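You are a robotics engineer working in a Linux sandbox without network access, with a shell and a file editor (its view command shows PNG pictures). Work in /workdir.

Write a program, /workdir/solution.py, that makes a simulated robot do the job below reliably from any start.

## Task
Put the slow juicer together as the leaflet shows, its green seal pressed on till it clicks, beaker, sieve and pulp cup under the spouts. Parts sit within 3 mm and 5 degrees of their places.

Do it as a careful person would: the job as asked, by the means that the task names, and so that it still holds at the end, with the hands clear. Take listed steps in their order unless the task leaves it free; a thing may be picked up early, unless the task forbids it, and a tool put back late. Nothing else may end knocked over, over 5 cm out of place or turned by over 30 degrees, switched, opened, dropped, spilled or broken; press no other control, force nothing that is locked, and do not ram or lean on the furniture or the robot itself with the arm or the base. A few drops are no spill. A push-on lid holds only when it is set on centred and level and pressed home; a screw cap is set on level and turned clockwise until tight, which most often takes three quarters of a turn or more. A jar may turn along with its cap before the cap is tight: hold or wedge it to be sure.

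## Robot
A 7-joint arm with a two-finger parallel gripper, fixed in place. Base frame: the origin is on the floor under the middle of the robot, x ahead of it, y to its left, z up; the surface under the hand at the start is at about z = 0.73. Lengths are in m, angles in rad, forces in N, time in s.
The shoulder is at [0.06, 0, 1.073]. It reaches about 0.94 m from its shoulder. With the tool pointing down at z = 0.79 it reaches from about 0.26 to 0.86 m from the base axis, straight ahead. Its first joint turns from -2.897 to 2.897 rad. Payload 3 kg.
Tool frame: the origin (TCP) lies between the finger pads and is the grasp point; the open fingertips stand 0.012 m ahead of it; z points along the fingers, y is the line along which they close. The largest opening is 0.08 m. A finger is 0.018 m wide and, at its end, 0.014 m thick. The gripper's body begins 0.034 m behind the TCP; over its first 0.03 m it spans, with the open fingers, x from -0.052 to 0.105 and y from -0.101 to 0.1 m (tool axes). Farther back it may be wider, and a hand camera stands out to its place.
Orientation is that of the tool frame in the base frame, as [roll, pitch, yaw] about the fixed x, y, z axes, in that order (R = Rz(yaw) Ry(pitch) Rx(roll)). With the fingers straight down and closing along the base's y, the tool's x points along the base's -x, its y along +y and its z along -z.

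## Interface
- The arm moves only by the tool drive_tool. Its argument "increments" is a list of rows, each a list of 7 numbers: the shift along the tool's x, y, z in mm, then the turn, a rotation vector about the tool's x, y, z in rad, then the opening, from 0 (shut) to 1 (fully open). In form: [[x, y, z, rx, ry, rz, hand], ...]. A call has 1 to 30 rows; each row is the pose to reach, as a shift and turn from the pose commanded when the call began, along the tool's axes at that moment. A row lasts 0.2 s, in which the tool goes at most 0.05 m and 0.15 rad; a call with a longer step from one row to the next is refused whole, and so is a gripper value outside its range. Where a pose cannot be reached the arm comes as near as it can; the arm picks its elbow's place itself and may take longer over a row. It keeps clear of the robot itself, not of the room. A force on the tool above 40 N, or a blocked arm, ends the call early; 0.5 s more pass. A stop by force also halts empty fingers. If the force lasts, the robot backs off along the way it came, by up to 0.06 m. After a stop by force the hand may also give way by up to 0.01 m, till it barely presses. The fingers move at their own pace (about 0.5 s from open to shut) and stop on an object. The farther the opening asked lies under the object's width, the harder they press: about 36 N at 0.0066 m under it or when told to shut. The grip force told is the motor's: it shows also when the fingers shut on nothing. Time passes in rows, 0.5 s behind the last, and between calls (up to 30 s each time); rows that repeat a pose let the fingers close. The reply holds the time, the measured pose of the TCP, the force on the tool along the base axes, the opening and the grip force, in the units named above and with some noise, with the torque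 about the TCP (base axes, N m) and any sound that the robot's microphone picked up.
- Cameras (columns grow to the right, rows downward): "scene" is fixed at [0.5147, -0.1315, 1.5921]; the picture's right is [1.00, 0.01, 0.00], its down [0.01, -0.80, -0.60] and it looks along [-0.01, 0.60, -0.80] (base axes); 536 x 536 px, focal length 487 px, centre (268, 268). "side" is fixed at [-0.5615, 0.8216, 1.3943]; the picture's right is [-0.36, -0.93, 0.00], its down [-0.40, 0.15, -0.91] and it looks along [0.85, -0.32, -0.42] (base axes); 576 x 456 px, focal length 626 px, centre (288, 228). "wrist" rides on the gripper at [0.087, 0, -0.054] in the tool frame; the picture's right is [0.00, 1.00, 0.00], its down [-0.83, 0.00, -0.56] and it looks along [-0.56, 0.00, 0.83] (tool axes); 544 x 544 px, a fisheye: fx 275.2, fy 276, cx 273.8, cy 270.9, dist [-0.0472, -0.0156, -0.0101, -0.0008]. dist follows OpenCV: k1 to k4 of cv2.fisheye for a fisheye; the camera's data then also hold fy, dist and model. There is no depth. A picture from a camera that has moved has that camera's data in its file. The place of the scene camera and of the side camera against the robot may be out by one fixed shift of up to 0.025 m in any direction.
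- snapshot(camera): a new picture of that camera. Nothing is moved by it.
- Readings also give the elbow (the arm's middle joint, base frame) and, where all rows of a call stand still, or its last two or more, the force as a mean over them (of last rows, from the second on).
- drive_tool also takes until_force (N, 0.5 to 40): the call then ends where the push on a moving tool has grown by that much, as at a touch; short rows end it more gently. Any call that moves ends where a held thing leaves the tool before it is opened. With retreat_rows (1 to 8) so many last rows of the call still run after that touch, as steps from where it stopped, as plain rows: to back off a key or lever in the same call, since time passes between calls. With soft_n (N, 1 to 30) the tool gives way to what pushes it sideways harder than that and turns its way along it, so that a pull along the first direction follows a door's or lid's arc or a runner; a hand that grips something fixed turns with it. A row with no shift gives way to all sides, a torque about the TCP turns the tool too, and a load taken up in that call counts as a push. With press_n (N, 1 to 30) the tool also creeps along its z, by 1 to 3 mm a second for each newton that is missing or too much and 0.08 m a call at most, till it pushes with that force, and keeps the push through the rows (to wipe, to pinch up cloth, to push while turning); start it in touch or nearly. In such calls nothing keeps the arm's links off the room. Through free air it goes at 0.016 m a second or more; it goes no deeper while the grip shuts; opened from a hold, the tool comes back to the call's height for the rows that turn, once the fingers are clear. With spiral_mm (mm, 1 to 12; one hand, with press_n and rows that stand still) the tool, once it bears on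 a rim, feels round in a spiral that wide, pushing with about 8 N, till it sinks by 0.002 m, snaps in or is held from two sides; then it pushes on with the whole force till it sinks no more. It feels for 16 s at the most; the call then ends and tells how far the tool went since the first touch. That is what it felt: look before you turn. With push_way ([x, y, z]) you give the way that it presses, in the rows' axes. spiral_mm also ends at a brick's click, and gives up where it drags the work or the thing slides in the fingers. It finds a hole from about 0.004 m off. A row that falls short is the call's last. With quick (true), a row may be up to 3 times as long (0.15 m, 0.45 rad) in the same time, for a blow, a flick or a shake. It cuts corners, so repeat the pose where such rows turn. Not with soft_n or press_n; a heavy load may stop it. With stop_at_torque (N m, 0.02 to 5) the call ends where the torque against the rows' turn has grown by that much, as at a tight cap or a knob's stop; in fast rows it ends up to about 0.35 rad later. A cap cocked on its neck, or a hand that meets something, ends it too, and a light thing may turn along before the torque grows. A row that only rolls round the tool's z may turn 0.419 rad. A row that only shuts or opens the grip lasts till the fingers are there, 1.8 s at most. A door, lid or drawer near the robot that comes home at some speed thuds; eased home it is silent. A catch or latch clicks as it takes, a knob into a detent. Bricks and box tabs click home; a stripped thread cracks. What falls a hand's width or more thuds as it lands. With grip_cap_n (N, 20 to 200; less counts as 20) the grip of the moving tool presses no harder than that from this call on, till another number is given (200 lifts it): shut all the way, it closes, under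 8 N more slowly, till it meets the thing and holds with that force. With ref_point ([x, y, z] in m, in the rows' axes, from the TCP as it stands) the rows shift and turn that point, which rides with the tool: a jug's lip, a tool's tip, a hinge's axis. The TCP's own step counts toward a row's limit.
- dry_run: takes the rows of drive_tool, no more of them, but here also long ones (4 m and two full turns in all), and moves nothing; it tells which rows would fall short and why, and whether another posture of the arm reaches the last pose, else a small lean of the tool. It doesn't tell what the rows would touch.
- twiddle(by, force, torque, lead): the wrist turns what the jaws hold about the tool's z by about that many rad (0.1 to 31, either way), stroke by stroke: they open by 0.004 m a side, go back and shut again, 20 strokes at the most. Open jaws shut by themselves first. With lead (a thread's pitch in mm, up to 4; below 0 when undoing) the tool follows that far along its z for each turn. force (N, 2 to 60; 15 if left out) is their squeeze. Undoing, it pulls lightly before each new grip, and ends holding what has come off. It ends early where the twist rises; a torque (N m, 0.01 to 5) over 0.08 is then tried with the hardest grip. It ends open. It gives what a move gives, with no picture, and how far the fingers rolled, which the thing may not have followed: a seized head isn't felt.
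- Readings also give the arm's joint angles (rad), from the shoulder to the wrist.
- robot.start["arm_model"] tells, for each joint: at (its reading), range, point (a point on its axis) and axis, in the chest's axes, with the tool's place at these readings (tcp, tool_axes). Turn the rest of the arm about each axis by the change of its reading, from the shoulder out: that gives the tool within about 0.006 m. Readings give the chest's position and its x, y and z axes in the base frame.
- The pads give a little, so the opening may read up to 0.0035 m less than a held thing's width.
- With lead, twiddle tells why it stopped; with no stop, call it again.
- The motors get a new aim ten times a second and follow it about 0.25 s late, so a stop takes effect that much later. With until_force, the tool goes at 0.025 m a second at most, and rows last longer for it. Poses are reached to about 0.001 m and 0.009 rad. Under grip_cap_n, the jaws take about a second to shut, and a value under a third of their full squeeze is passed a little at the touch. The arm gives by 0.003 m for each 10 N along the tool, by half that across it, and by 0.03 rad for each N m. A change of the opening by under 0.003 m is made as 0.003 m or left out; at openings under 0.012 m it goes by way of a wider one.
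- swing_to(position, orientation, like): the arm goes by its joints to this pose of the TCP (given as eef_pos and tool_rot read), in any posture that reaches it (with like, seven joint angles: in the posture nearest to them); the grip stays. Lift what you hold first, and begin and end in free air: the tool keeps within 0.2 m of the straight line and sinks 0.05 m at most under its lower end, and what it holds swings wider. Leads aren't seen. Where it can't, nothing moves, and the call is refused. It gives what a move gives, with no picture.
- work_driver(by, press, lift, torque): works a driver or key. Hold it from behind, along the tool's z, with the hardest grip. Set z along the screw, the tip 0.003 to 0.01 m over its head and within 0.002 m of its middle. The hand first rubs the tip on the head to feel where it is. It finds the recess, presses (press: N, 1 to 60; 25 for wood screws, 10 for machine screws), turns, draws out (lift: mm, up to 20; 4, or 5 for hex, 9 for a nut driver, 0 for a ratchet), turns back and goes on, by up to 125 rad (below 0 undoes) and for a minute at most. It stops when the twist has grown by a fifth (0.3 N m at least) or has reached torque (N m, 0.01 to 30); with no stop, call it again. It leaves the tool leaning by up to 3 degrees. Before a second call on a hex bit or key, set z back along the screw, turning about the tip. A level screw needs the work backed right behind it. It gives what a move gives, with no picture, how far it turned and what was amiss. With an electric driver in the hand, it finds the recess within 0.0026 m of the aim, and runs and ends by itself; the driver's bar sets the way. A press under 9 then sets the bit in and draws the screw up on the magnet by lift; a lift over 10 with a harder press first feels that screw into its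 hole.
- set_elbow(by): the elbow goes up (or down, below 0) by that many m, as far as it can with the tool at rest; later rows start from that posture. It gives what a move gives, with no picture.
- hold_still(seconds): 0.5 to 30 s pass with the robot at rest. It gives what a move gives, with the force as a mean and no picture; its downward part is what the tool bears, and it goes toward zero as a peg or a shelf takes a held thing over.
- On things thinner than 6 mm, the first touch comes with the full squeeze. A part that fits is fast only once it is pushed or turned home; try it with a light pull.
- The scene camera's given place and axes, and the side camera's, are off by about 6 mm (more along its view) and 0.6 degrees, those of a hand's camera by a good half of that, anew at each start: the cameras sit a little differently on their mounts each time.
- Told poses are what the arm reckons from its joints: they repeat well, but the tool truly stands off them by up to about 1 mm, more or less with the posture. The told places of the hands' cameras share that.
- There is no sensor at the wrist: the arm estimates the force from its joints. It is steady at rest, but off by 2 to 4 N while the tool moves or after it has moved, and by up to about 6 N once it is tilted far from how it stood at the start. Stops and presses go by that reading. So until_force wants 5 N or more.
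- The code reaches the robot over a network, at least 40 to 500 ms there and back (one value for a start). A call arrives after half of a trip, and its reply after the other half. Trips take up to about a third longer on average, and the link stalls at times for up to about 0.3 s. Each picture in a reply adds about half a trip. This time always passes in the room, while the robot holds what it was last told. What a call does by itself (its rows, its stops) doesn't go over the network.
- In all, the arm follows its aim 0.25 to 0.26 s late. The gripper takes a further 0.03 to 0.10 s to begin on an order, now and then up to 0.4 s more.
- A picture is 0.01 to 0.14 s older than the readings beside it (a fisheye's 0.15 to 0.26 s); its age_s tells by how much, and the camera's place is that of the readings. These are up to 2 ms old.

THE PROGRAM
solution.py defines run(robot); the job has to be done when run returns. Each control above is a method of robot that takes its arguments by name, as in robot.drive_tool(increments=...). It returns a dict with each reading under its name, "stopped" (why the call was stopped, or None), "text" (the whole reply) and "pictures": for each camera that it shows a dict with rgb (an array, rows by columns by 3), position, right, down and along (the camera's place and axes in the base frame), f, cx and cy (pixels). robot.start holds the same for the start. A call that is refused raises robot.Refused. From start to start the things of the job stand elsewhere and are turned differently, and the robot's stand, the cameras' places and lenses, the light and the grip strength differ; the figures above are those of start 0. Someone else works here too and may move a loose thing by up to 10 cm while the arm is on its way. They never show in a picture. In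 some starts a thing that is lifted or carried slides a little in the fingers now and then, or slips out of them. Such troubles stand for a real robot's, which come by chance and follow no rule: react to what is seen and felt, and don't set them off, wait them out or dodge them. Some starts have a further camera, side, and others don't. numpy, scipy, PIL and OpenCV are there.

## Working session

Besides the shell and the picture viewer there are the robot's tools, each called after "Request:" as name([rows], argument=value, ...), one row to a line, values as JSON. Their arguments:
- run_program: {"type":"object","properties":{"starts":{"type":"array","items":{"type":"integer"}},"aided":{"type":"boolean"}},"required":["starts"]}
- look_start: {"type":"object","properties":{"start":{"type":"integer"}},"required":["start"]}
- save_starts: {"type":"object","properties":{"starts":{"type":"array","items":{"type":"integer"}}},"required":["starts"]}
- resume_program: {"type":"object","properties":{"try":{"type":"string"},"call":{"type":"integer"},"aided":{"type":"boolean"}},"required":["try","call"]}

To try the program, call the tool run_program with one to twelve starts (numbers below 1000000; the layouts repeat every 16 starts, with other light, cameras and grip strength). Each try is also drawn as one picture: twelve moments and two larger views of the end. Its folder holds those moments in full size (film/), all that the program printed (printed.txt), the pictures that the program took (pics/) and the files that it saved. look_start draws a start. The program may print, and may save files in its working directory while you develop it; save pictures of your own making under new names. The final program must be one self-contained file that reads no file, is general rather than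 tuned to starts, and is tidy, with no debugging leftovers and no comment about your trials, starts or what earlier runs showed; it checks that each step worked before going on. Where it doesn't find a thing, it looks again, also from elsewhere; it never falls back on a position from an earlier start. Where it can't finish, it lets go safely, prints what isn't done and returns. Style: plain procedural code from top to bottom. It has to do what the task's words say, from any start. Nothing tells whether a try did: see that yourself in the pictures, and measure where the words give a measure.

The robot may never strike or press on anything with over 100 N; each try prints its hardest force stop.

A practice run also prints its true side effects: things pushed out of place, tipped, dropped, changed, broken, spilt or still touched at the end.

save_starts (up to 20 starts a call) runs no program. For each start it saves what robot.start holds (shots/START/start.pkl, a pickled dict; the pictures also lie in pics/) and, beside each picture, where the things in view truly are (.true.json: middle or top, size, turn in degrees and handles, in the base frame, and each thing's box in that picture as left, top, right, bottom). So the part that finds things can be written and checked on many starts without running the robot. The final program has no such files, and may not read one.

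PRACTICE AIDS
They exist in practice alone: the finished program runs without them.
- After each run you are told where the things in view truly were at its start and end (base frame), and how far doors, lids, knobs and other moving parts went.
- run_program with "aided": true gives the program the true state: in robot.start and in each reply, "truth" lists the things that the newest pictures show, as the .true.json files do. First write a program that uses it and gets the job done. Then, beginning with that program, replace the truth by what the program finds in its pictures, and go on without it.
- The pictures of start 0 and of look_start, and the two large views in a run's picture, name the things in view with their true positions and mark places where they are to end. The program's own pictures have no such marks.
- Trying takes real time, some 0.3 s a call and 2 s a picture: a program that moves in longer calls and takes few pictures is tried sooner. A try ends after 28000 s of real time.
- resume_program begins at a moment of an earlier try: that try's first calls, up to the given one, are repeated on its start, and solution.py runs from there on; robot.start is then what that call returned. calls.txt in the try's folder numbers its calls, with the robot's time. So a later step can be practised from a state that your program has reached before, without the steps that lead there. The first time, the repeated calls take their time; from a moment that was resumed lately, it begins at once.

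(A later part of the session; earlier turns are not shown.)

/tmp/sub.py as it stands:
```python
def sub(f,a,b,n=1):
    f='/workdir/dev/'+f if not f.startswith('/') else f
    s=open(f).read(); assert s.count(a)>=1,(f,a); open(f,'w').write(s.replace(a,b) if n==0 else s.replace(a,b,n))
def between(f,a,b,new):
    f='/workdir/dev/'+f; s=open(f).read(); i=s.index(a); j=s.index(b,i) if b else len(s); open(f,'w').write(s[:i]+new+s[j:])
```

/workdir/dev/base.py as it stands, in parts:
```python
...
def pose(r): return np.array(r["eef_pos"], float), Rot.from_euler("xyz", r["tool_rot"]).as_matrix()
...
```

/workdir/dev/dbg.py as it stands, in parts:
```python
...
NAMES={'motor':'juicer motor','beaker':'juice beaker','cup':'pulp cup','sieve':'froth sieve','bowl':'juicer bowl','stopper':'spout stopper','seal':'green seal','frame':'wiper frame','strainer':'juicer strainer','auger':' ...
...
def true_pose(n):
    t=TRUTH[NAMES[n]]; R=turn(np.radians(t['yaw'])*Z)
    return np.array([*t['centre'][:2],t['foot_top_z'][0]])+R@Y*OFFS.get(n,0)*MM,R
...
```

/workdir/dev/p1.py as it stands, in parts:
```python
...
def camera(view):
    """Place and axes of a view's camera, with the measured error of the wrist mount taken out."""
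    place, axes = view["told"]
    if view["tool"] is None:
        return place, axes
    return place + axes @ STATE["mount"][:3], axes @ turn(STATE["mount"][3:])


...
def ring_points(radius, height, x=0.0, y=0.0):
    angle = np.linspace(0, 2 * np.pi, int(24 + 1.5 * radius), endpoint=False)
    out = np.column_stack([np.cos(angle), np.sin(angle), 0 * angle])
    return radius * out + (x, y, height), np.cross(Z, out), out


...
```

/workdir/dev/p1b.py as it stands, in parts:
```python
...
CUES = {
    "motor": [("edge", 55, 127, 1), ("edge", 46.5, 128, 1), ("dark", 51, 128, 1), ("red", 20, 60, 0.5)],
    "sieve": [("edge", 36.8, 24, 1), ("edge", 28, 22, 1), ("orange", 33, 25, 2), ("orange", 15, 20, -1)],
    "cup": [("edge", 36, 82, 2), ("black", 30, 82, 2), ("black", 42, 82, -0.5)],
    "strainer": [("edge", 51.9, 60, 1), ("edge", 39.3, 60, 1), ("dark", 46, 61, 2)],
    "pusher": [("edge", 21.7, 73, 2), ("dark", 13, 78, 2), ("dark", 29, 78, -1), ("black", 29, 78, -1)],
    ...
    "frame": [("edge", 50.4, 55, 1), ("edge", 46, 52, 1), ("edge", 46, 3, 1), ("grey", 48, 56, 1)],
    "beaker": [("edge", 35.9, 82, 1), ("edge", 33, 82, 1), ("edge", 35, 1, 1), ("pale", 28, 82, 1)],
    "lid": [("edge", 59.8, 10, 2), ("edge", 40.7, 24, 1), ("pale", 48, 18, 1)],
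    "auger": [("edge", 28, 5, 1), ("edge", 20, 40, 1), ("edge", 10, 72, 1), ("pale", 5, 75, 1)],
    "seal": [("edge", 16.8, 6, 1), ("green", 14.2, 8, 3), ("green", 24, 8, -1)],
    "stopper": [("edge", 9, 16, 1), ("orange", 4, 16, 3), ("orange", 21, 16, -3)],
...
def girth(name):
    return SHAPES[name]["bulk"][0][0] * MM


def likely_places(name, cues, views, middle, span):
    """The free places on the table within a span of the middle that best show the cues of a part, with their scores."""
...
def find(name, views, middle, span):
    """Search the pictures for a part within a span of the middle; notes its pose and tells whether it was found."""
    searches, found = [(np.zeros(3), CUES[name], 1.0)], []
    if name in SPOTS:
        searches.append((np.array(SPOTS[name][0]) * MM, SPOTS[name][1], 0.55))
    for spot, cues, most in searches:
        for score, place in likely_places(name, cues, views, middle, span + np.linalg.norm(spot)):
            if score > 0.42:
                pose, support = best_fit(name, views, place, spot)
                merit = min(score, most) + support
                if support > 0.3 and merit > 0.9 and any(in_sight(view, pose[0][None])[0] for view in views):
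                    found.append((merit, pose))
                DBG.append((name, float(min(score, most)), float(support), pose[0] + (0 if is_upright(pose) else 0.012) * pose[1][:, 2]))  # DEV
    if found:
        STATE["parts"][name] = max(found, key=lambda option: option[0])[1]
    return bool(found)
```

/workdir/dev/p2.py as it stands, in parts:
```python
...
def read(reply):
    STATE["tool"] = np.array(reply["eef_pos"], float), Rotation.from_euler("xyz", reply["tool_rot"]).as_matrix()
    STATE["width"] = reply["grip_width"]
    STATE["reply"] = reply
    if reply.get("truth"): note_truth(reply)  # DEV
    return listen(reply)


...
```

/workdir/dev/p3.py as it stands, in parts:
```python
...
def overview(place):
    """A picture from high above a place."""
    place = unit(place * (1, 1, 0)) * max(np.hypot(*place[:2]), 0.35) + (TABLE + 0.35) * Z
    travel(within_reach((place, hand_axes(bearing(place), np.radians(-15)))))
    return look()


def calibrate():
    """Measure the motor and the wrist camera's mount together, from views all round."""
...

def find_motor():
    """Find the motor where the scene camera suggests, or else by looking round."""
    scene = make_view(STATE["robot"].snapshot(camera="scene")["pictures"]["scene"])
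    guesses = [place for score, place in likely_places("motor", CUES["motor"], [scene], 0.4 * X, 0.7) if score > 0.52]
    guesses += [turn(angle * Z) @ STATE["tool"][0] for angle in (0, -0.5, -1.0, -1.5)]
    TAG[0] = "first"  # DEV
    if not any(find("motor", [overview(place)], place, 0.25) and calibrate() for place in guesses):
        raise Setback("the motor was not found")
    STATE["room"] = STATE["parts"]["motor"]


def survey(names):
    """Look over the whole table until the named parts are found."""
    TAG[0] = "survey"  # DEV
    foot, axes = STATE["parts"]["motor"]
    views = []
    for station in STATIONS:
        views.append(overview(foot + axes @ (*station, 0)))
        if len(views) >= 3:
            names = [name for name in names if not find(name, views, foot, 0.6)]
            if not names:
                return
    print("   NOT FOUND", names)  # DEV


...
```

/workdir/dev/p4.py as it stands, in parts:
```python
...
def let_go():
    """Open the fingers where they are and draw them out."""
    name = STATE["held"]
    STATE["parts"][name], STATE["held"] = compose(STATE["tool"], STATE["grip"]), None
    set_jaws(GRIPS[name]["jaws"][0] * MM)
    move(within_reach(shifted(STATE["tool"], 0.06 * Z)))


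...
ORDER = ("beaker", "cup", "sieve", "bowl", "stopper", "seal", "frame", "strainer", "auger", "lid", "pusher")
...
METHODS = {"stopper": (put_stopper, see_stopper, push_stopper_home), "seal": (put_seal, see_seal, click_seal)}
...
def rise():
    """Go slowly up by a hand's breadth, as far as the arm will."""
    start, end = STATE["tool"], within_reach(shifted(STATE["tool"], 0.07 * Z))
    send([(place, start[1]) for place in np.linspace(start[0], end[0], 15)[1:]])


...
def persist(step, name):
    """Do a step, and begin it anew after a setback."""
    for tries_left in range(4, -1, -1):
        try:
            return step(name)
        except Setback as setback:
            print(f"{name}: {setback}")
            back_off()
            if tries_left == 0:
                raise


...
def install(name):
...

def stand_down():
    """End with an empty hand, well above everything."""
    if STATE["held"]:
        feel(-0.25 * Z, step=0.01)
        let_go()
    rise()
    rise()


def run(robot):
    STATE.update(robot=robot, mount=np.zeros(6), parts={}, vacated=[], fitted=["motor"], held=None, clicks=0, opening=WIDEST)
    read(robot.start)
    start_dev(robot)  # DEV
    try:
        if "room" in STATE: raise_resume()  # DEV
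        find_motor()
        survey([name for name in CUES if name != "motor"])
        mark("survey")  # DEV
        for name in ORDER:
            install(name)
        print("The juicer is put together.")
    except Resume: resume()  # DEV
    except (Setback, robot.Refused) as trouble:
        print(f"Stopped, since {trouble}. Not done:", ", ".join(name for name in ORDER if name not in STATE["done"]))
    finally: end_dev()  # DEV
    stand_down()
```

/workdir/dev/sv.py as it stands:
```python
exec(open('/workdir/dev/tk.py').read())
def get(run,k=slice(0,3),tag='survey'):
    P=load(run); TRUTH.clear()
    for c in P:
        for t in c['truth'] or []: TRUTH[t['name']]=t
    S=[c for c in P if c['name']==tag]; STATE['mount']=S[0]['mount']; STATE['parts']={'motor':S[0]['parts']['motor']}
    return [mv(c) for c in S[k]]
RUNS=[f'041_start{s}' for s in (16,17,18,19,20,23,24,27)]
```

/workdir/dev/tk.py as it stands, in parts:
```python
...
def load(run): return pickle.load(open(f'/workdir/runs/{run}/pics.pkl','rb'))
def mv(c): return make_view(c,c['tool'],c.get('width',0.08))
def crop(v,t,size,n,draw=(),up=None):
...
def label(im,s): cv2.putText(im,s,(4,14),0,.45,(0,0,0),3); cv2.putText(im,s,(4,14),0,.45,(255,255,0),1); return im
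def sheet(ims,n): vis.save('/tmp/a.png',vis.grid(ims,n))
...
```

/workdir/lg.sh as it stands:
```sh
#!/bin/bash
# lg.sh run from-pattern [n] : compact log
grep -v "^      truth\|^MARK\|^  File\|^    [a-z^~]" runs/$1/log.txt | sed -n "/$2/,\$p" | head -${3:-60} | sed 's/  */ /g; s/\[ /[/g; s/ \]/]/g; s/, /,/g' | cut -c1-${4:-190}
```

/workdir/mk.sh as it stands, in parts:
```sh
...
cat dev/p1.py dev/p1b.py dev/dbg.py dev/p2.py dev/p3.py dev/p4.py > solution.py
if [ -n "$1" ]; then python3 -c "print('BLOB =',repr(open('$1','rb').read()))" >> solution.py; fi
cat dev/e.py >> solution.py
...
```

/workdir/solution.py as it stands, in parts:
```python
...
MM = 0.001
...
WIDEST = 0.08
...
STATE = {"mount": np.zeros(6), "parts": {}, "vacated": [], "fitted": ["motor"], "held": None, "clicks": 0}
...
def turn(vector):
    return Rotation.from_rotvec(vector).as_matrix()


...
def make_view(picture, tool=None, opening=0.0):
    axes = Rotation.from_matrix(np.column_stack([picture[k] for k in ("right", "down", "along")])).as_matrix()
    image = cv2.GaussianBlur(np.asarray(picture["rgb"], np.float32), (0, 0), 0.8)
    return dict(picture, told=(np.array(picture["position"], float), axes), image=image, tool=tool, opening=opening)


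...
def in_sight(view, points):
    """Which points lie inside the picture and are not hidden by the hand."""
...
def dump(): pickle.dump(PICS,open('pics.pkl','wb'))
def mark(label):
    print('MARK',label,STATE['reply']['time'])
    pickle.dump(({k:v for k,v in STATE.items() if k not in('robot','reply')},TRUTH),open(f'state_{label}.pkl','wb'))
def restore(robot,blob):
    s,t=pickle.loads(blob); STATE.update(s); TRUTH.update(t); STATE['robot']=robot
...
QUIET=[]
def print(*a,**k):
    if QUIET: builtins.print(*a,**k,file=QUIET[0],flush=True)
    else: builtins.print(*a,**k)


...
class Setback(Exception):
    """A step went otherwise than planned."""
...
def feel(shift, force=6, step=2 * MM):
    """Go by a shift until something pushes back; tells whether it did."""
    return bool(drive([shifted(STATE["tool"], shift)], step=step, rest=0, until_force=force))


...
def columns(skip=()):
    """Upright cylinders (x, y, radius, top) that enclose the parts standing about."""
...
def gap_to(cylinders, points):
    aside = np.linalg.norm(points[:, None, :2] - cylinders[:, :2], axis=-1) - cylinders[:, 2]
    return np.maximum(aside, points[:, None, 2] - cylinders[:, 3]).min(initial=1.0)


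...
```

```bash
cd /workdir; cat > /tmp/t23.py <<'E'
exec(open('/workdir/dev/sv.py').read())
ims=[]
for run,n in (('041_start20','lid'),('048_start32','lid'),('043_start13','lid')):
    P=load(run); S=[c for c in P if c['name']=='survey'][:3]; TRUTH.clear()
    for c in S:
        for t in c['truth'] or []: TRUTH[t['name']]=t
    STATE['mount']=S[0]['mount']; vs=[mv(c) for c in S]; m=S[0]['parts']['motor'][0]
    STATE['parts']={k:true_pose(k) for k in list(CUES)[:list(CUES).index(n)] if NAMES[k] in TRUTH}
    DBG.clear(); find(n,vs,m,.6); tp=true_pose(n)
    for d in DBG:
        if np.linalg.norm((d[3]-tp[0])[:2])>.03 and d[1]+d[2]>.85:
            v=min(vs,key=lambda v:np.linalg.norm(camera(v)[0]-d[3]))
            ims.append(label(crop(v,d[3],.25,260,[d[3]+ring_points(60,10)[0]*MM]),f"{run[9:]} {n} {d[1]:.2f}+{d[2]:.2f}"))
sheet(ims,4)
E
python3 /tmp/t23.py
```

```text
(no output)
```

View /tmp/a.png

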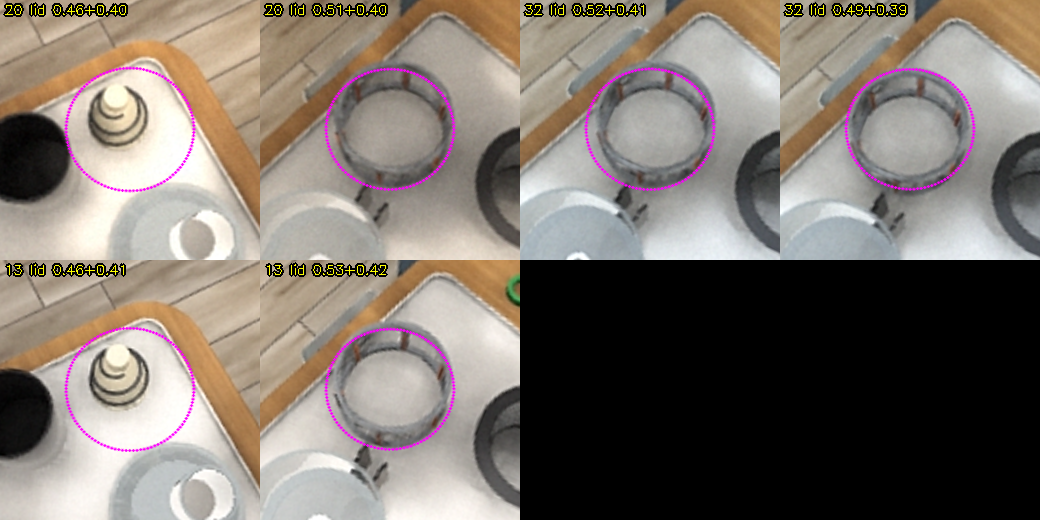

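```bash
cd /workdir; python3 - <<'E'
exec(open('/tmp/sub.py').read())
f='p1b.py'
A='''    "auger": [("edge", 28, 5, 1), ("edge", 20, 40, 1), ("edge", 10, 72, 1), ("pale", 5, 75, 1)],
'''
sub(f,A,''); sub(f,'    "beaker": [("edge", 35.9',A+'    "beaker": [("edge", 35.9')
sub(f,'''                if support > 0.3 and merit > 0.9 and any(in_sight(view, pose[0][None])[0] for view in views):
''','''                free = gap_to(columns(skip=[name]), pose[0][None]) > 0.5 * girth(name)
                if support > 0.3 and merit > 0.9 and free and any(in_sight(view, pose[0][None])[0] for view in views):
''')
sub(f,'DBG.append((name,','if free: DBG.append((name,')
between('p4.py','def stand_down',None,'''def stand_down():
    """End with an empty hand, well above everything."""
    try:
        if STATE["held"]:
            feel(-0.25 * Z, step=0.01)
            let_go()
    except Setback as setback:
        print(f"Letting go: {setback}.")
    rise()
    rise()


def run(robot):
    STATE.update(robot=robot, mount=np.zeros(6), parts={}, vacated=[], fitted=["motor"], held=None, clicks=0, opening=WIDEST)
    read(robot.start)
    to_do = list(ORDER)
    try:
        persist(find_motor, "motor")
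        persist(survey, [name for name in CUES if name in ORDER])
        mark("survey")  # DEV
        while to_do:
            install(to_do[0])
            to_do.pop(0)
        print("The juicer is put together.")
    except (Setback, robot.Refused) as trouble:
        print(traceback.format_exc())  # DEV
        print(f"Stopped: {trouble}. Not done: {', '.join(to_do)}.")
    stand_down()
''')
between('p3.py','def find_motor','def survey','''def find_motor(name):
    """Find the motor where the scene camera suggests, or else by looking round."""
    scene = make_view(STATE["robot"].snapshot(camera="scene")["pictures"]["scene"])
    guesses = [place for score, place in likely_places(name, CUES[name], [scene], 0.4 * X, 0.7) if score > 0.52]
    guesses += [turn(angle * Z) @ STATE["tool"][0] for angle in (0, -0.5, -1.0, -1.5)]
    TAG[0] = "first"  # DEV
    if not any(find(name, [overview(place)], place, 0.25) and calibrate() for place in guesses):
        raise Setback("it was not found")
    STATE["room"] = STATE["parts"][name]


''')
sub('p4.py','print(f"{name}: {setback}")','print(f"{name}: {setback}.")')
open('/workdir/dev/e.py','w').write('''

whole_run=run
def run(robot):
    QUIET.append(open('log.txt','w'))
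    try:
        if 'BLOB' in globals():
            restore(robot,BLOB); read(robot.start)
            for name in ORDER:
                if name not in STATE['fitted']: install(name)
                elif name==STATE['fitted'][-1] and name in METHODS and AGAIN: persist(METHODS[name][2], name)
            stand_down()
        else: whole_run(robot)
        builtins.print('END',STATE['fitted'][-1])
    except Exception as e:
        print(traceback.format_exc()); builtins.print('FAILED',STATE['fitted'][-1],repr(e))
    finally:
        dump()
''')
s=open('/workdir/mk.sh').read()
s=s.replace('''print('BLOB =',repr(open('$1','rb').read()))"''','''print('BLOB =',repr(open('$1','rb').read())); print('AGAIN =','$1'.endswith('_in.pkl'))"''')
open('/workdir/mk.sh','w').write(s)
E
cp dev/e.py dev/e_main.py; ./mk.sh; python3 -m pyflakes solution.py 2>/dev/null | head; python3 /tmp/t20.py 48 lid auger frame 2>&1 | cut -c1-200
```

```text
lid 4 low: 43S:0.59+0.40(2) 40S:0.56+0.50(2) 37S:0.67+0.58(1) 32S:0.71+0.63(2) | med 1.25
    neighbours 12 43n:0.49+0.36(-1) 43n:0.55+0.40(1) 40n:0.55+0.44(1) 43n:0.63+0.44(1) 37n:0.57+0.56(1)
    false: 37n:0.43+0.41 43S:0.53+0.30 43n:0.00+0.00 43n:0.00+0.00 40n:0.00+0.00  wrong: []
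auger 4 low: 43S:0.63+0.64(4) 40S:0.62+0.73(2) 32S:0.73+0.73(2) 37S:0.69+0.78(0) | med 1.46
    neighbours 9 43n:0.62+0.60(6) 32n:0.63+0.61(1) 32n:0.63+0.66(2) 40n:0.65+0.72(3) 37n:0.65+0.79(1)
    false: 40n:0.43+0.55 40S:0.45+0.44 32n:0.44+0.36 43S:0.43+0.36 37S:0.46+0.31  wrong: []
frame 4 low: 43S:0.68+0.57(1) 40S:0.68+0.61(2) 32S:0.71+0.64(2) 37S:0.66+0.70(1) | med 1.35
    neighbours 5 43n:0.62+0.59(1) 37n:0.69+0.71(1) 37n:0.69+0.77(0) 32n:0.72+0.79(2) 32n:0.73+0.83(2)
    false: 43n:0.00+0.00 43S:0.00+0.00 40S:0.00+0.00 32S:0.00+0.00 37S:0.00+0.00  wrong: []
```

Request:
run_program(starts=[32,37,40,43,34,39,44,46], aided=true)

```text
start 32: the program ran to its end; ended at 793 s after 348 calls; force stops 0; side effects: none; picture: runs/053_start32/film.png
truly, at the start (base frame, m): juicer motor middle [0.463, 0.392, 0.812], turned -45.0 degrees; juicer bowl middle [0.182, 0.521, 0.774], turned -45.0 degrees; wiper frame middle [0.243, 0.641, 0.762], turned -45.0 degrees; juicer strainer middle [0.358, 0.576, 0.765], turned -45.0 degrees; auger middle [0.617, 0.08, 0.771], turned -28.0 degrees; chute lid middle [0.535, 0.159, 0.781], turned -45.0 degrees; fruit pusher middle [0.778, 0.212, 0.773], turned -45.0 degrees; spout stopper middle [0.17, 0.372, 0.739], turned -41.0 degrees; juice beaker middle [0.603, 0.26, 0.775], turned -45.0 degrees; pulp cup middle [0.674, 0.175, 0.775], turned -45.0 degrees; froth sieve middle [0.738, 0.286, 0.747], turned -118.0 degrees; green seal middle [0.559, 0.64, 0.734], turned -107.0 degrees; left draining tray middle [0.26, 0.568, 0.736], turned -45.0 degrees
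truly, at the end (base frame, m): juicer motor middle [0.463, 0.392, 0.812], turned -45.0 degrees; juicer bowl middle [0.475, 0.405, 0.892], turned -46.0 degrees; wiper frame middle [0.242, 0.642, 0.762], turned -45.0 degrees; juicer strainer middle [0.357, 0.576, 0.765], turned -45.0 degrees; auger middle [0.617, 0.08, 0.771], turned -28.0 degrees; chute lid middle [0.535, 0.159, 0.781], turned -45.0 degrees; fruit pusher middle [0.778, 0.212, 0.773], turned -45.0 degrees; spout stopper middle [0.393, 0.417, 0.89], turned 0.0 degrees; juice beaker middle [0.371, 0.42, 0.779], turned -80.0 degrees; pulp cup middle [0.49, 0.303, 0.779], turned -10.0 degrees; froth sieve middle [0.371, 0.42, 0.817], turned -23.0 degrees; green seal middle [0.174, 0.524, 0.738], turned -99.0 degrees; left draining tray middle [0.258, 0.569, 0.736], turned -45.0 degrees
truly, parts that move: coffee mill crank turns from 0 (shut) to 360 (open) degrees: -0 at the start, -0 to -0 on the way, -0 at the end; coffee mill drawer slides from 0 (shut) to 70 (open) mm: -0 at the start, -0 to -0 on the way, -0 at the end
END stopper

start 37: the program ran to its end; ended at 944 s after 518 calls; force stops 0; side effects: none; picture: runs/053_start37/film.png
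truly, at the start (base frame, m): juicer motor middle [0.392, 0.392, 0.812], turned -45.0 degrees; juicer bowl middle [0.111, 0.521, 0.774], turned -45.0 degrees; wiper frame middle [0.172, 0.641, 0.762], turned -45.0 degrees; juicer strainer middle [0.287, 0.576, 0.765], turned -45.0 degrees; auger middle [0.545, 0.056, 0.771], turned -45.0 degrees; chute lid middle [0.464, 0.159, 0.781], turned -45.0 degrees; fruit pusher middle [0.718, 0.22, 0.773], turned 9.0 degrees; spout stopper middle [0.237, 0.477, 0.745], turned -45.0 degrees; juice beaker middle [0.532, 0.26, 0.775], turned -45.0 degrees; pulp cup middle [0.611, 0.144, 0.775], turned -145.0 degrees; froth sieve middle [0.636, 0.293, 0.747], turned -45.0 degrees; green seal middle [0.377, 0.678, 0.734], turned 168.0 degrees; left draining tray middle [0.189, 0.568, 0.736], turned -45.0 degrees; right draining tray middle [0.568, 0.189, 0.736], turned -45.0 degrees; juicer leaflet middle [0.73, 0.694, 1.033], turned -45.0 degrees
truly, at the end (base frame, m): juicer motor middle [0.392, 0.392, 0.812], turned -45.0 degrees; juicer bowl middle [0.405, 0.404, 0.892], turned -45.0 degrees; wiper frame middle [0.403, 0.402, 0.89], turned -40.0 degrees; auger middle [0.401, 0.401, 0.9], turned 0.0 degrees; chute lid middle [0.407, 0.407, 0.968], turned -45.0 degrees; fruit pusher middle [0.392, 0.392, 0.989], turned 13.0 degrees; spout stopper middle [0.323, 0.416, 0.89], turned -80.0 degrees; juice beaker middle [0.302, 0.419, 0.779], turned -80.0 degrees; pulp cup middle [0.419, 0.302, 0.779], turned -99.0 degrees; froth sieve middle [0.303, 0.42, 0.817], turned -20.0 degrees; green seal middle [0.402, 0.402, 0.867], turned -8.0 degrees
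truly, parts that move: coffee mill crank turns from 0 (shut) to 360 (open) degrees: -0 at the start, -0 to -0 on the way, -0 at the end; coffee mill drawer slides from 0 (shut) to 70 (open) mm: -0 at the start, -0 to -0 on the way, -0 at the end
END pusher

start 40: the program ran to its end; ended at 388 s after 183 calls; force stops 0; side effects: none; picture: runs/053_start40/film.png
truly, at the start (base frame, m): juicer motor middle [0.534, 0.392, 0.812], turned -45.0 degrees; juicer bowl middle [0.253, 0.521, 0.774], turned -45.0 degrees; wiper frame middle [0.313, 0.641, 0.762], turned -45.0 degrees; juicer strainer middle [0.429, 0.576, 0.765], turned -45.0 degrees; auger middle [0.687, 0.056, 0.771], turned -45.0 degrees; chute lid middle [0.606, 0.159, 0.781], turned -45.0 degrees; fruit pusher middle [0.849, 0.212, 0.773], turned -45.0 degrees; spout stopper middle [0.322, 0.333, 0.741], turned 51.0 degrees; juice beaker middle [0.674, 0.26, 0.775], turned -45.0 degrees; pulp cup middle [0.752, 0.117, 0.775], turned 24.0 degrees; froth sieve middle [0.778, 0.293, 0.747], turned -45.0 degrees; green seal middle [0.39, 0.727, 0.738], turned -9.0 degrees; left draining tray middle [0.33, 0.568, 0.736], turned -45.0 degrees
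truly, at the end (base frame, m): juicer motor middle [0.534, 0.392, 0.812], turned -45.0 degrees; juicer bowl middle [0.253, 0.521, 0.774], turned -45.0 degrees; wiper frame middle [0.313, 0.641, 0.762], turned -45.0 degrees; juicer strainer middle [0.429, 0.576, 0.765], turned -45.0 degrees; auger middle [0.687, 0.056, 0.771], turned -45.0 degrees; chute lid middle [0.606, 0.159, 0.781], turned -45.0 degrees; fruit pusher middle [0.848, 0.212, 0.773], turned -45.0 degrees; spout stopper middle [0.322, 0.333, 0.741], turned 51.0 degrees; juice beaker middle [0.721, 0.202, 0.769], turned 64.0 degrees; pulp cup middle [0.752, 0.117, 0.775], turned 25.0 degrees; froth sieve middle [0.794, 0.303, 0.747], turned -41.0 degrees; green seal middle [0.39, 0.727, 0.738], turned -9.0 degrees
truly, parts that move: coffee mill drawer slides from 0 (shut) to 70 (open) mm: -0 at the start, -0 to -0 on the way, -0 at the end
END motor

start 43: the program ran to its end; ended at 620 s after 335 calls; force stops 1, the hardest at 42 N; side effects: none; picture: runs/053_start43/film.png
truly, at the start (base frame, m): juicer motor middle [0.534, 0.463, 0.812], turned -45.0 degrees; juicer bowl middle [0.253, 0.592, 0.774], turned -45.0 degrees; wiper frame middle [0.313, 0.712, 0.762], turned -45.0 degrees; juicer strainer middle [0.429, 0.646, 0.765], turned -45.0 degrees; auger middle [0.687, 0.127, 0.771], turned -45.0 degrees; chute lid middle [0.606, 0.229, 0.781], turned -45.0 degrees; fruit pusher middle [0.825, 0.228, 0.773], turned -132.0 degrees; spout stopper middle [0.378, 0.548, 0.745], turned -45.0 degrees; juice beaker middle [0.674, 0.33, 0.775], turned -45.0 degrees; pulp cup middle [0.745, 0.245, 0.775], turned -45.0 degrees; froth sieve middle [0.778,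 0.363, 0.747], turned -45.0 degrees; green seal middle [0.55, 0.727, 0.734], turned -11.0 degrees; right draining tray middle [0.709, 0.259, 0.736], turned -45.0 degrees
truly, at the end (base frame, m): juicer motor middle [0.534, 0.463, 0.812], turned -45.0 degrees; juicer bowl middle [0.546, 0.475, 0.892], turned -46.0 degrees; wiper frame middle [0.313, 0.712, 0.762], turned -45.0 degrees; juicer strainer middle [0.249, 0.59, 0.765], turned -35.0 degrees; auger middle [0.687, 0.127, 0.771], turned -45.0 degrees; chute lid middle [0.606, 0.229, 0.781], turned -45.0 degrees; fruit pusher middle [0.825, 0.228, 0.773], turned -132.0 degrees; spout stopper middle [0.464, 0.488, 0.89], turned -79.0 degrees; juice beaker middle [0.443, 0.489, 0.779], turned -110.0 degrees; pulp cup middle [0.56, 0.373, 0.779], turned 3.0 degrees; froth sieve middle [0.444, 0.49, 0.817], turned -40.0 degrees; green seal middle [0.55, 0.727, 0.734], turned -11.0 degrees
END stopper

start 34: the program ran to its end; ended at 1077 s after 526 calls; force stops 0; side effects: none; picture: runs/053_start34/film.png
truly, at the start (base frame, m): juicer motor middle [0.392, 0.392, 0.812], turned -45.0 degrees; juicer bowl middle [0.111, 0.521, 0.774], turned -45.0 degrees; wiper frame middle [0.172, 0.641, 0.762], turned -45.0 degrees; juicer strainer middle [0.287, 0.576, 0.765], turned -45.0 degrees; auger middle [0.542, 0.048, 0.771], turned -46.0 degrees; chute lid middle [0.464, 0.153, 0.781], turned -46.0 degrees; fruit pusher middle [0.708, 0.2, 0.773], turned -46.0 degrees; spout stopper middle [0.157, 0.343, 0.741], turned -155.0 degrees; juice beaker middle [0.535, 0.252, 0.775], turned -46.0 degrees; pulp cup middle [0.631, 0.122, 0.775], turned 169.0 degrees; froth sieve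 middle [0.64, 0.283, 0.747], turned -46.0 degrees; green seal middle [0.342, 0.755, 0.734], turned 103.0 degrees; right draining tray middle [0.569, 0.181, 0.736], turned -46.0 degrees
truly, at the end (base frame, m): juicer motor middle [0.392, 0.392, 0.812], turned -45.0 degrees; juicer bowl middle [0.405, 0.404, 0.892], turned -44.0 degrees; wiper frame middle [0.402, 0.402, 0.89], turned -48.0 degrees; juicer strainer middle [0.403, 0.402, 0.893], turned -48.0 degrees; auger middle [0.402, 0.401, 0.9], turned -93.0 degrees; chute lid middle [0.406, 0.405, 0.968], turned -44.0 degrees; fruit pusher middle [0.391, 0.39, 0.989], turned -52.0 degrees; spout stopper middle [0.323, 0.414, 0.89], turned 176.0 degrees; juice beaker middle [0.301, 0.419, 0.779], turned -93.0 degrees; pulp cup middle [0.42, 0.303, 0.779], turned -156.0 degrees; froth sieve middle [0.302, 0.419, 0.817], turned -112.0 degrees; green seal middle [0.402, 0.401, 0.867], turned 69.0 degrees
truly, parts that move: coffee mill drawer slides from 0 (shut) to 70 (open) mm: -0 at the start, -0 to -0 on the way, -0 at the end; coffee mill crank turns from 0 (shut) to 360 (open) degrees: -0 at the start, -0 to -0 on the way, -0 at the end
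END pusher

start 39: the program ran to its end; ended at 959 s after 519 calls; force stops 0; side effects: none; picture: runs/053_start39/film.png
truly, at the start (base frame, m): juicer motor middle [0.534, 0.392, 0.812], turned -45.0 degrees; juicer bowl middle [0.253, 0.521, 0.774], turned -45.0 degrees; wiper frame middle [0.313, 0.641, 0.762], turned -45.0 degrees; juicer strainer middle [0.429, 0.576, 0.765], turned -45.0 degrees; auger middle [0.687, 0.056, 0.771], turned -45.0 degrees; chute lid middle [0.606, 0.159, 0.781], turned -45.0 degrees; fruit pusher middle [0.849, 0.212, 0.773], turned -45.0 degrees; spout stopper middle [0.287, 0.351, 0.741], turned 94.0 degrees; juice beaker middle [0.674, 0.26, 0.775], turned -45.0 degrees; pulp cup middle [0.745, 0.175, 0.775], turned -45.0 degrees; froth sieve middle [0.778, 0.293, 0.747], turned -45.0 degrees; green seal middle [0.56, 0.715, 0.734], turned -4.0 degrees
truly, at the end (base frame, m): juicer motor middle [0.534, 0.392, 0.812], turned -45.0 degrees; juicer bowl middle [0.547, 0.404, 0.892], turned -45.0 degrees; wiper frame middle [0.544, 0.403, 0.89], turned -50.0 degrees; juicer strainer middle [0.544, 0.402, 0.893], turned -50.0 degrees; auger middle [0.543, 0.402, 0.9], turned -9.0 degrees; chute lid middle [0.549, 0.406, 0.968], turned -45.0 degrees; fruit pusher middle [0.534, 0.392, 0.989], turned -20.0 degrees; spout stopper middle [0.465, 0.415, 0.89], turned 61.0 degrees; juice beaker middle [0.444, 0.419, 0.779], turned -80.0 degrees; pulp cup middle [0.561, 0.303, 0.779], turned -10.0 degrees; froth sieve middle [0.444, 0.42, 0.817], turned -30.0 degrees; green seal middle [0.544, 0.402, 0.867], turned -70.0 degrees
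truly, parts that move: coffee mill drawer slides from 0 (shut) to 70 (open) mm: -0 at the start, -0 to -0 on the way, -0 at the end; coffee mill crank turns from 0 (shut) to 360 (open) degrees: -0 at the start, -0 to -0 on the way, -0 at the end
END pusher

start 44: the program ran to its end; ended at 838 s after 440 calls; force stops 0; side effects: none; picture: runs/053_start44/film.png
truly, at the start (base frame, m): juicer motor middle [0.534, 0.321, 0.812], turned -45.0 degrees; juicer bowl middle [0.253, 0.45, 0.774], turned -45.0 degrees; wiper frame middle [0.313, 0.571, 0.762], turned -45.0 degrees; juicer strainer middle [0.429, 0.505, 0.765], turned -45.0 degrees; auger middle [0.687, -0.015, 0.771], turned -45.0 degrees; chute lid middle [0.606, 0.088, 0.781], turned -45.0 degrees; fruit pusher middle [0.849, 0.115, 0.773], turned 31.0 degrees; spout stopper middle [0.378, 0.407, 0.745], turned -45.0 degrees; juice beaker middle [0.674, 0.189, 0.775], turned -45.0 degrees; pulp cup middle [0.745, 0.104, 0.775], turned -45.0 degrees; froth sieve middle [0.778, 0.222, 0.747], turned -45.0 degrees; green seal middle [0.59, 0.612, 0.734], turned -143.0 degrees
truly, at the end (base frame, m): juicer motor middle [0.598, 0.378, 0.812], turned -44.0 degrees; juicer bowl middle [0.611, 0.39, 0.892], turned -44.0 degrees; wiper frame middle [0.313, 0.569, 0.762], turned -45.0 degrees; juicer strainer middle [0.429, 0.504, 0.765], turned -45.0 degrees; auger middle [0.687, -0.015, 0.771], turned -45.0 degrees; chute lid middle [0.606, 0.088, 0.781], turned -45.0 degrees; fruit pusher middle [0.849, 0.115, 0.773], turned 31.0 degrees; spout stopper middle [0.529, 0.4, 0.89], turned -79.0 degrees; juice beaker middle [0.508, 0.404, 0.779], turned -89.0 degrees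; pulp cup middle [0.627, 0.289, 0.779], turned -13.0 degrees; froth sieve middle [0.509, 0.403, 0.817], turned -109.0 degrees; green seal middle [0.58, 0.393, 0.867], turned -44.0 degrees
truly, parts that move: coffee mill drawer slides from 0 (shut) to 70 (open) mm: -0 at the start, -0 to -0 on the way, -0 at the end; coffee mill crank turns from 0 (shut) to 360 (open) degrees: -0 at the start, -0 to -0 on the way, -0 at the end
END stopper

start 46: the program ran to its end; ended at 822 s after 445 calls; force stops 0; side effects: none; picture: runs/053_start46/film.png
truly, at the start (base frame, m): juicer motor middle [0.427, 0.286, 0.812], turned -45.0 degrees; juicer bowl middle [0.147, 0.415, 0.774], turned -45.0 degrees; wiper frame middle [0.207, 0.535, 0.762], turned -45.0 degrees; juicer strainer middle [0.322, 0.47, 0.765], turned -45.0 degrees; auger middle [0.581, -0.05, 0.771], turned -45.0 degrees; chute lid middle [0.5, 0.053, 0.781], turned -45.0 degrees; fruit pusher middle [0.757, 0.11, 0.773], turned -25.0 degrees; spout stopper middle [0.187, 0.302, 0.745], turned -26.0 degrees; juice beaker middle [0.568, 0.153, 0.775], turned -45.0 degrees; pulp cup middle [0.65, 0.021, 0.775], turned 61.0 degrees; froth sieve middle [0.672, 0.187, 0.747], turned -45.0 degrees; green seal middle [0.432, 0.636, 0.734], turned -147.0 degrees; right draining tray middle [0.603, 0.083, 0.736], turned -45.0 degrees
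truly, at the end (base frame, m): juicer motor middle [0.428, 0.286, 0.812], turned -45.0 degrees; juicer bowl middle [0.44, 0.299, 0.892], turned -46.0 degrees; wiper frame middle [0.437, 0.296, 0.89], turned -40.0 degrees; juicer strainer middle [0.438, 0.297, 0.893], turned -40.0 degrees; auger middle [0.437, 0.296, 0.9], turned 3.0 degrees; chute lid middle [0.442, 0.301, 0.968], turned -46.0 degrees; fruit pusher middle [0.427, 0.287, 0.989], turned -21.0 degrees; spout stopper middle [0.358, 0.311, 0.89], turned -62.0 degrees; juice beaker middle [0.336, 0.314, 0.779], turned -80.0 degrees; pulp cup middle [0.455, 0.197, 0.779], turned 106.0 degrees; froth sieve middle [0.337, 0.315, 0.817], turned -30.0 degrees; green seal middle [0.437, 0.296, 0.867], turned -160.0 degrees
truly, parts that move: coffee mill drawer slides from 0 (shut) to 70 (open) mm: -0 at the start, -0 to -0 on the way, -0 at the end; coffee mill crank turns from 0 (shut) to 360 (open) degrees: -0 at the start, -0 to -0 on the way, -0 at the end
END pusher
```

```bash
cd /workdir; echo ==40; ./lg.sh 053_start40 "motor err" 30 200; echo ==32; ./lg.sh 053_start32 "take seal" 30 200
```

```text
==40
 motor err [-0.3 -1.7 -0.1] 0.5d 0.78 7 [0.4472 -1.3762 -0.9737 -2.7576 6.6885 -5.2856]
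 take beaker [50. 0.] err [0.3 -1.8 -0.] [(0.64,0.67)]
 gripped beaker t 126.2 p [0.674,0.2581,0.8121] F [-0.7,-0.3,-0.6] w 0.0713 26.4
 heard thud 131.6
 stop 131.6 stopped in row 8: the held thing left the tool; the commanded pose is now the measured one [0.5997,0.3101,1.0036] [0.3,0.3,-0.3]
beaker: it slipped from the fingers.
 LOCATE beaker False [0. 0. 0.] err [-120.8 107.7 206.5] []
 NOT FOUND ['beaker']
beaker: it was not found.
 NOT FOUND ['beaker']
beaker: it was not found.
 NOT FOUND ['beaker']
beaker: it was not found.
 NOT FOUND ['beaker']
beaker: it was not found.
Traceback (most recent call last):
<run_path>.Setback: it was not found

Stopped: it was not found. Not done: beaker,cup,sieve,bowl,stopper,seal,frame,strainer,auger,lid,pusher.
==32
 take seal [180. -25.] err [-0.2 0.7 0.] [(0.86,0.8)]
 gripped seal t 532.0 p [0.5587,0.641,0.7465] F [-1.6,0.2,0.3] w 0.0281 0.9
 set down seal high by -1.8 t 553.9 p [0.1775,0.5187,0.7487] F [-1.4,0.0,1.1] w 0.0285 1.2
 take seal [45. 0.] err [-0.1 0.6 -0.] [(0.84,0.88)]
 gripped seal t 581.2 p [0.1775,0.5192,0.7486] F [-1.9,-0.9,-0.3] w 0.0281 1.6
 grip seal [-0.5 0.2 14.] moved [0.1 0.1 -0.6] [-0.1 0.4 0.] [0.19,0.14,0.17] true [200.6 245.1 182.6] tilt 0
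seal: it does not sit right in the fingers.
 set down seal high by 7.5 t 613.7 p [0.1782,0.5183,0.7555] F [-2.0,-1.8,1.2] w 0.0278 0.1
 LOCATE seal True [-2. 3. -8.] err [-0.2 0.8 -0.] [(0.89,0.98)]
 take seal [45. 0.] err [-0.6 0.2 -0.] [(0.84,0.93)]
 gripped seal t 653.3 p [0.1765,0.5213,0.7486] F [-0.7,0.0,1.4] w 0.0289 2.4
 stop 657.3 stopped in row 2: the held thing left the tool; the commanded pose is now the measured one [0.1758,0.5211,0.8292] [-0.8,-0.9,-0.2]
seal: it slipped from the fingers.
 LOCATE seal True [0. 1. -81.] err [-0.2 1. -0.] [(0.9,0.97)]
 take seal [45. 0.] err [-0.5 0.4 -0.] [(0.84,0.92)]
 gripped seal t 684.7 p [0.1759,0.5217,0.7492] F [-1.8,-0.6,0.0] w 0.0285 2.3
 stop 688.3 stopped in row 1: the held thing left the tool; the commanded pose is now the measured one [0.1758,0.5214,0.7884] [-1.6,-1.2,-0.8]
seal: it slipped from the fingers.
 LOCATE seal True [-0. 1. -39.] err [0. 1.2 -0.] [(0.9,0.97)]
 take seal [45. 0.] err [-0.1 0.6 -0.] [(0.84,0.91)]
 gripped seal t 715.2 p [0.1752,0.5218,0.7486] F [-0.8,-0.4,0.9] w 0.0285 1.5
 heard thud 721.4
 grip seal [0.4 -0.1 14.5] moved [0.1 -0.1 -0.1] [0. 0.3 0.] [0.17,0.19,0.19] true [200.1 249.7 183.6] tilt 0
seal: it does not sit right in the fingers.
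 set down seal high by 6.7 t 748.2 p [0.1782,0.5185,0.7552] F [-2.8,-0.8,0.9] w 0.0281 0.0
 LOCATE seal True [-4. 6. -7.] err [-0.2 1.4 -0.] [(0.91,0.98)]
 take seal [45. 0.] err [-0.6 0.6 -0.] [(0.85,0.94)]
 gripped seal t 777.8 p [0.1727,0.5239,0.7487] F [-1.9,-0.8,0.3] w 0.0289 3.2
 stop 781.5 stopped in row 1: the held thing left the tool; the commanded pose is now the measured one [0.1732,0.5231,0.7887] [-1.3,-1.5,-0.4]
seal: it slipped from the fingers.
```

```bash
cd /workdir; echo ==43; ./lg.sh 053_start43 "take strainer" 22 250; echo ==44; ./lg.sh 053_start44 "take seal" 50 200
```

```text
==43
 take strainer [40. 0.] err [0.1 0.4 0.1] [(0.83,0.77)]
 gripped strainer t 558.4 p [0.4287,0.6466,0.7989] F [-1.5,0.4,1.2] w 0.0503 0.0
 set down strainer high by 0.0 t 572.6 p [0.2491,0.5897,0.799] F [-0.1,-0.4,1.0] w 0.0503 0.0
seal: there is no room for the hand.
seal: there is no room for the hand.
seal: there is no room for the hand.
seal: there is no room for the hand.
seal: there is no room for the hand.
Traceback (most recent call last):
<run_path>.Setback: there is no room for the hand

Stopped: there is no room for the hand. Not done: seal,frame,strainer,auger,lid,pusher.
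==44
 take seal [45. 10.] err [-0.6 -2.3 -0.] [(0.79,0.82)]
 gripped seal t 557.4 p [0.5887,0.6099,0.746] F [-0.8,2.3,2.2] w 0.0285 1.4
 set down seal high by -2.5 t 573.3 p [0.2478,0.4462,0.7475] F [-2.3,0.1,0.6] w 0.0283 0.5
 take seal [45. 0.] err [-0.3 -1.7 -0.] [(0.83,0.87)]
 gripped seal t 593.0 p [0.2459,0.4492,0.7491] F [-1.6,-0.4,1.4] w 0.0285 1.4
 grip seal [0.3 0.1 13.9] moved [0.2 -0.1 -1.2] [0.1 1. 0.] [0.17,0.15,0.15] true [20.6 19.9 55.6] tilt 180
seal: it does not sit right in the fingers.
 set down seal high by -1.7 t 625.5 p [0.2492,0.446,0.7462] F [-3.2,0.3,1.2] w 0.028 0.1
 LOCATE seal False [0. 0. 0.] err [-331. 53. -129.7] []
 NOT FOUND ['seal']
seal: it was not found.
 NOT FOUND ['seal']
seal: it was not found.
 NOT FOUND ['seal']
seal: it was not found.
 NOT FOUND ['seal']
seal: it was not found.
Traceback (most recent call last):
<run_path>.Setback: it was not found

Stopped: it was not found. Not done: seal,frame,strainer,auger,lid,pusher.
```

```bash
cd /workdir; for s in 37 34 39 46 43 44; do echo == $s; grep -E "^ *(stop |heard|SHORT|MET|LOCATE|NOT|grip seal|take seal|gripped seal|seal |[a-z]+: )" runs/053_start$s/log.txt | grep -v "^seal: \(it was not\|there is no\)\|NOT FOUND" | sed 's/  */ /g; s/\[ /[/g; s/ \]/]/g; s/, /,/g; s/; the commanded pose is now the measured one//' | cut -c1-130 | head -14; done; echo; grep -h "^   grip" runs/053*/log.txt | python3 -c "
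import sys,re
for l in sys.stdin:
    m=re.search(r'moved \[(.*?)\] \[(.*?)\]',l); a=[float(x) for x in m[1].split()]; b=[float(x) for x in m[2].split()]
    if max(map(abs,a))>2 or max(map(abs,b))>2.5: print(re.sub(' +',' ',l.strip()))
"
```

```text
== 37
 take seal [200. 0.] err [0.4 0.1 -0.] [(0.83,0.81)]
 gripped seal t 532.3 p [0.3772,0.678,0.7453] F [0.4,0.1,3.3] w 0.0283 1.5
 grip seal [-0.4 0.2 16.9] moved [-0.6 0.1 1.6] [-0.2 -3. 0.] [0.56,0.56,0.2] true [0.5 -0.5 15.1] tilt 0
 seal down t 557.4 p [0.4023,0.4022,0.8939] F [0.9,0.1,3.9] w 0.0317 14.7
 seal [0.1 0.3 16.9] tilt 9.1 high 21.0 0.89
 heard snap 624.6
 seal [-0.3 -0.7 10.6] tilt 5.6 high -91.0 0.88
== 34
 LOCATE strainer False [0. 0. 0.] err [-1.5 2.6 -0.] []
 take seal [70. 10.] err [0.3 -0.6 -0.] [(0.79,0.79)]
 gripped seal t 554.8 p [0.3423,0.755,0.7449] F [-0.1,0.3,1.2] w 0.0281 1.0
 take seal [45. 0.] err [-0.2 -0.2 -0.] [(0.83,0.92)]
 gripped seal t 596.3 p [0.1091,0.5183,0.7493] F [0.1,-0.1,1.4] w 0.0281 1.5
 grip seal [0.1 -0.4 15.3] moved [-0.4 -0.3 -0.] [0.2 -1.5 -0.3] [0.51,0.24,0.17] true [0.2 -0.8 15.4] tilt 0
 seal down t 616.9 p [0.4023,0.4022,0.8937] F [1.0,0.1,0.8] w 0.0317 18.2
 seal [0.8 -0.4 12.3] tilt 4.9 high -151.0 0.92
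 heard snap 699.4
 seal [0.2 -0.9 10.6] tilt 6.3 high -116.0 0.88
== 39
 LOCATE stopper True [-5. -13. -13.] err [0.4 2.3 -0.] [(0.86,0.66)]
 take seal [235. -35.] err [1. 1.4 0.] [(0.86,0.85)]
 gripped seal t 501.2 p [0.5608,0.7162,0.7476] F [0.5,2.1,3.0] w 0.0286 1.8
 take seal [45. 0.] err [0.4 0.8 -0.1] [(0.84,0.83)]
 gripped seal t 540.6 p [0.2504,0.5197,0.7483] F [1.6,-1.1,3.2] w 0.0286 1.4
 grip seal [-0.4 0. 14.7] moved [-0.4 -0. 0.4] [0. -1.4 0.] [0.62,0.27,0.19] true [0.9 -1. 14.4] tilt 0
 seal down t 564.3 p [0.5449,0.403,0.8941] F [0.7,-0.8,3.6] w 0.0313 9.0
 seal [0.1 -0.5 11.7] tilt 5.4 high -88.0 0.88
 heard snap 637.3
 seal [0. -0.6 10.8] tilt 6.8 high -91.0 0.87
== 46
 take seal [45. 0.] err [-1.4 0.2 -0.] [(0.83,0.88)]
 gripped seal t 425.0 p [0.4304,0.6368,0.7451] F [-0.1,0.5,2.9] w 0.0281 1.5
 grip seal [0.1 0.7 15.6] moved [-0.3 1.3 0.5] [-1.1 -1. 0.4] [0.54,0.23,0.17] true [0.1 -0. 15.] tilt 0
 seal down t 446.1 p [0.4372,0.2969,0.8938] F [-1.1,1.0,2.9] w 0.032 12.9
 seal [-0.4 -0.2 16.7] tilt 14.0 high -127.0 0.85
 heard snap 518.0
 seal [0.2 0. 10.7] tilt 5.8 high -87.0 0.87
== 43
 stop 109.6 stopped in row 7: the held thing left the tool [0.6728,0.3298,0.84] [-0.8,0.0,-1.8]
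beaker: it slipped from the fingers.
 LOCATE beaker True [-2. -3. -28.] err [-0.8 -1.4 -0.] [(0.74,0.41)]
 LOCATE lid False [0. 0. 0.] err [-0.9 1. -0.] -0.2d [(0.56,0.34),(0.46,0.25)]
 LOCATE stopper True [4. -15. 9.] err [4.2 -14.5 9.] LYING [(0.55,0.8)]
 LOCATE stopper True [-4. 15. -9.] err [0. 0.4 -0.] [(0.95,0.96),(0.55,0.96)]
 stop 520.0 stopped in row 2: the force on the tool passed its limit at 42 N (the readings are from after the stop) [0.463,0.4874,
== 44
motor: it was not found.
SHORT [0.5275 0.3969 0.9542] [0.526 0.3988 0.962] time: 488.5
torque: [0.1,-0.14,-0.18]
 take seal [45. 10.] err [-0.6 -2.3 -0.] [(0.79,0.82)]
 gripped seal t 557.4 p [0.5887,0.6099,0.746] F [-0.8,2.3,2.2] w 0.0285 1.4
 take seal [45. 0.] err [-0.3 -1.7 -0.] [(0.83,0.87)]
 gripped seal t 593.0 p [0.2459,0.4492,0.7491] F [-1.6,-0.4,1.4] w 0.0285 1.4
 grip seal [0.3 0.1 13.9] moved [0.2 -0.1 -1.2] [0.1 1. 0.] [0.17,0.15,0.15] true [20.6 19.9 55.6] tilt 180
seal: it does not sit right in the fingers.
 LOCATE seal False [0. 0. 0.] err [-331. 53. -129.7] []
Traceback (most recent call last):
  File "<string>", line 4, in <module>
    m=re.search(r'moved \[(.*?)\] \[(.*?)\]',l); a=[float(x) for x in m[1].split()]; b=[float(x) for x in m[2].split()]
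                                                                      ~^^^
TypeError: 'NoneType' object is not subscriptable
```

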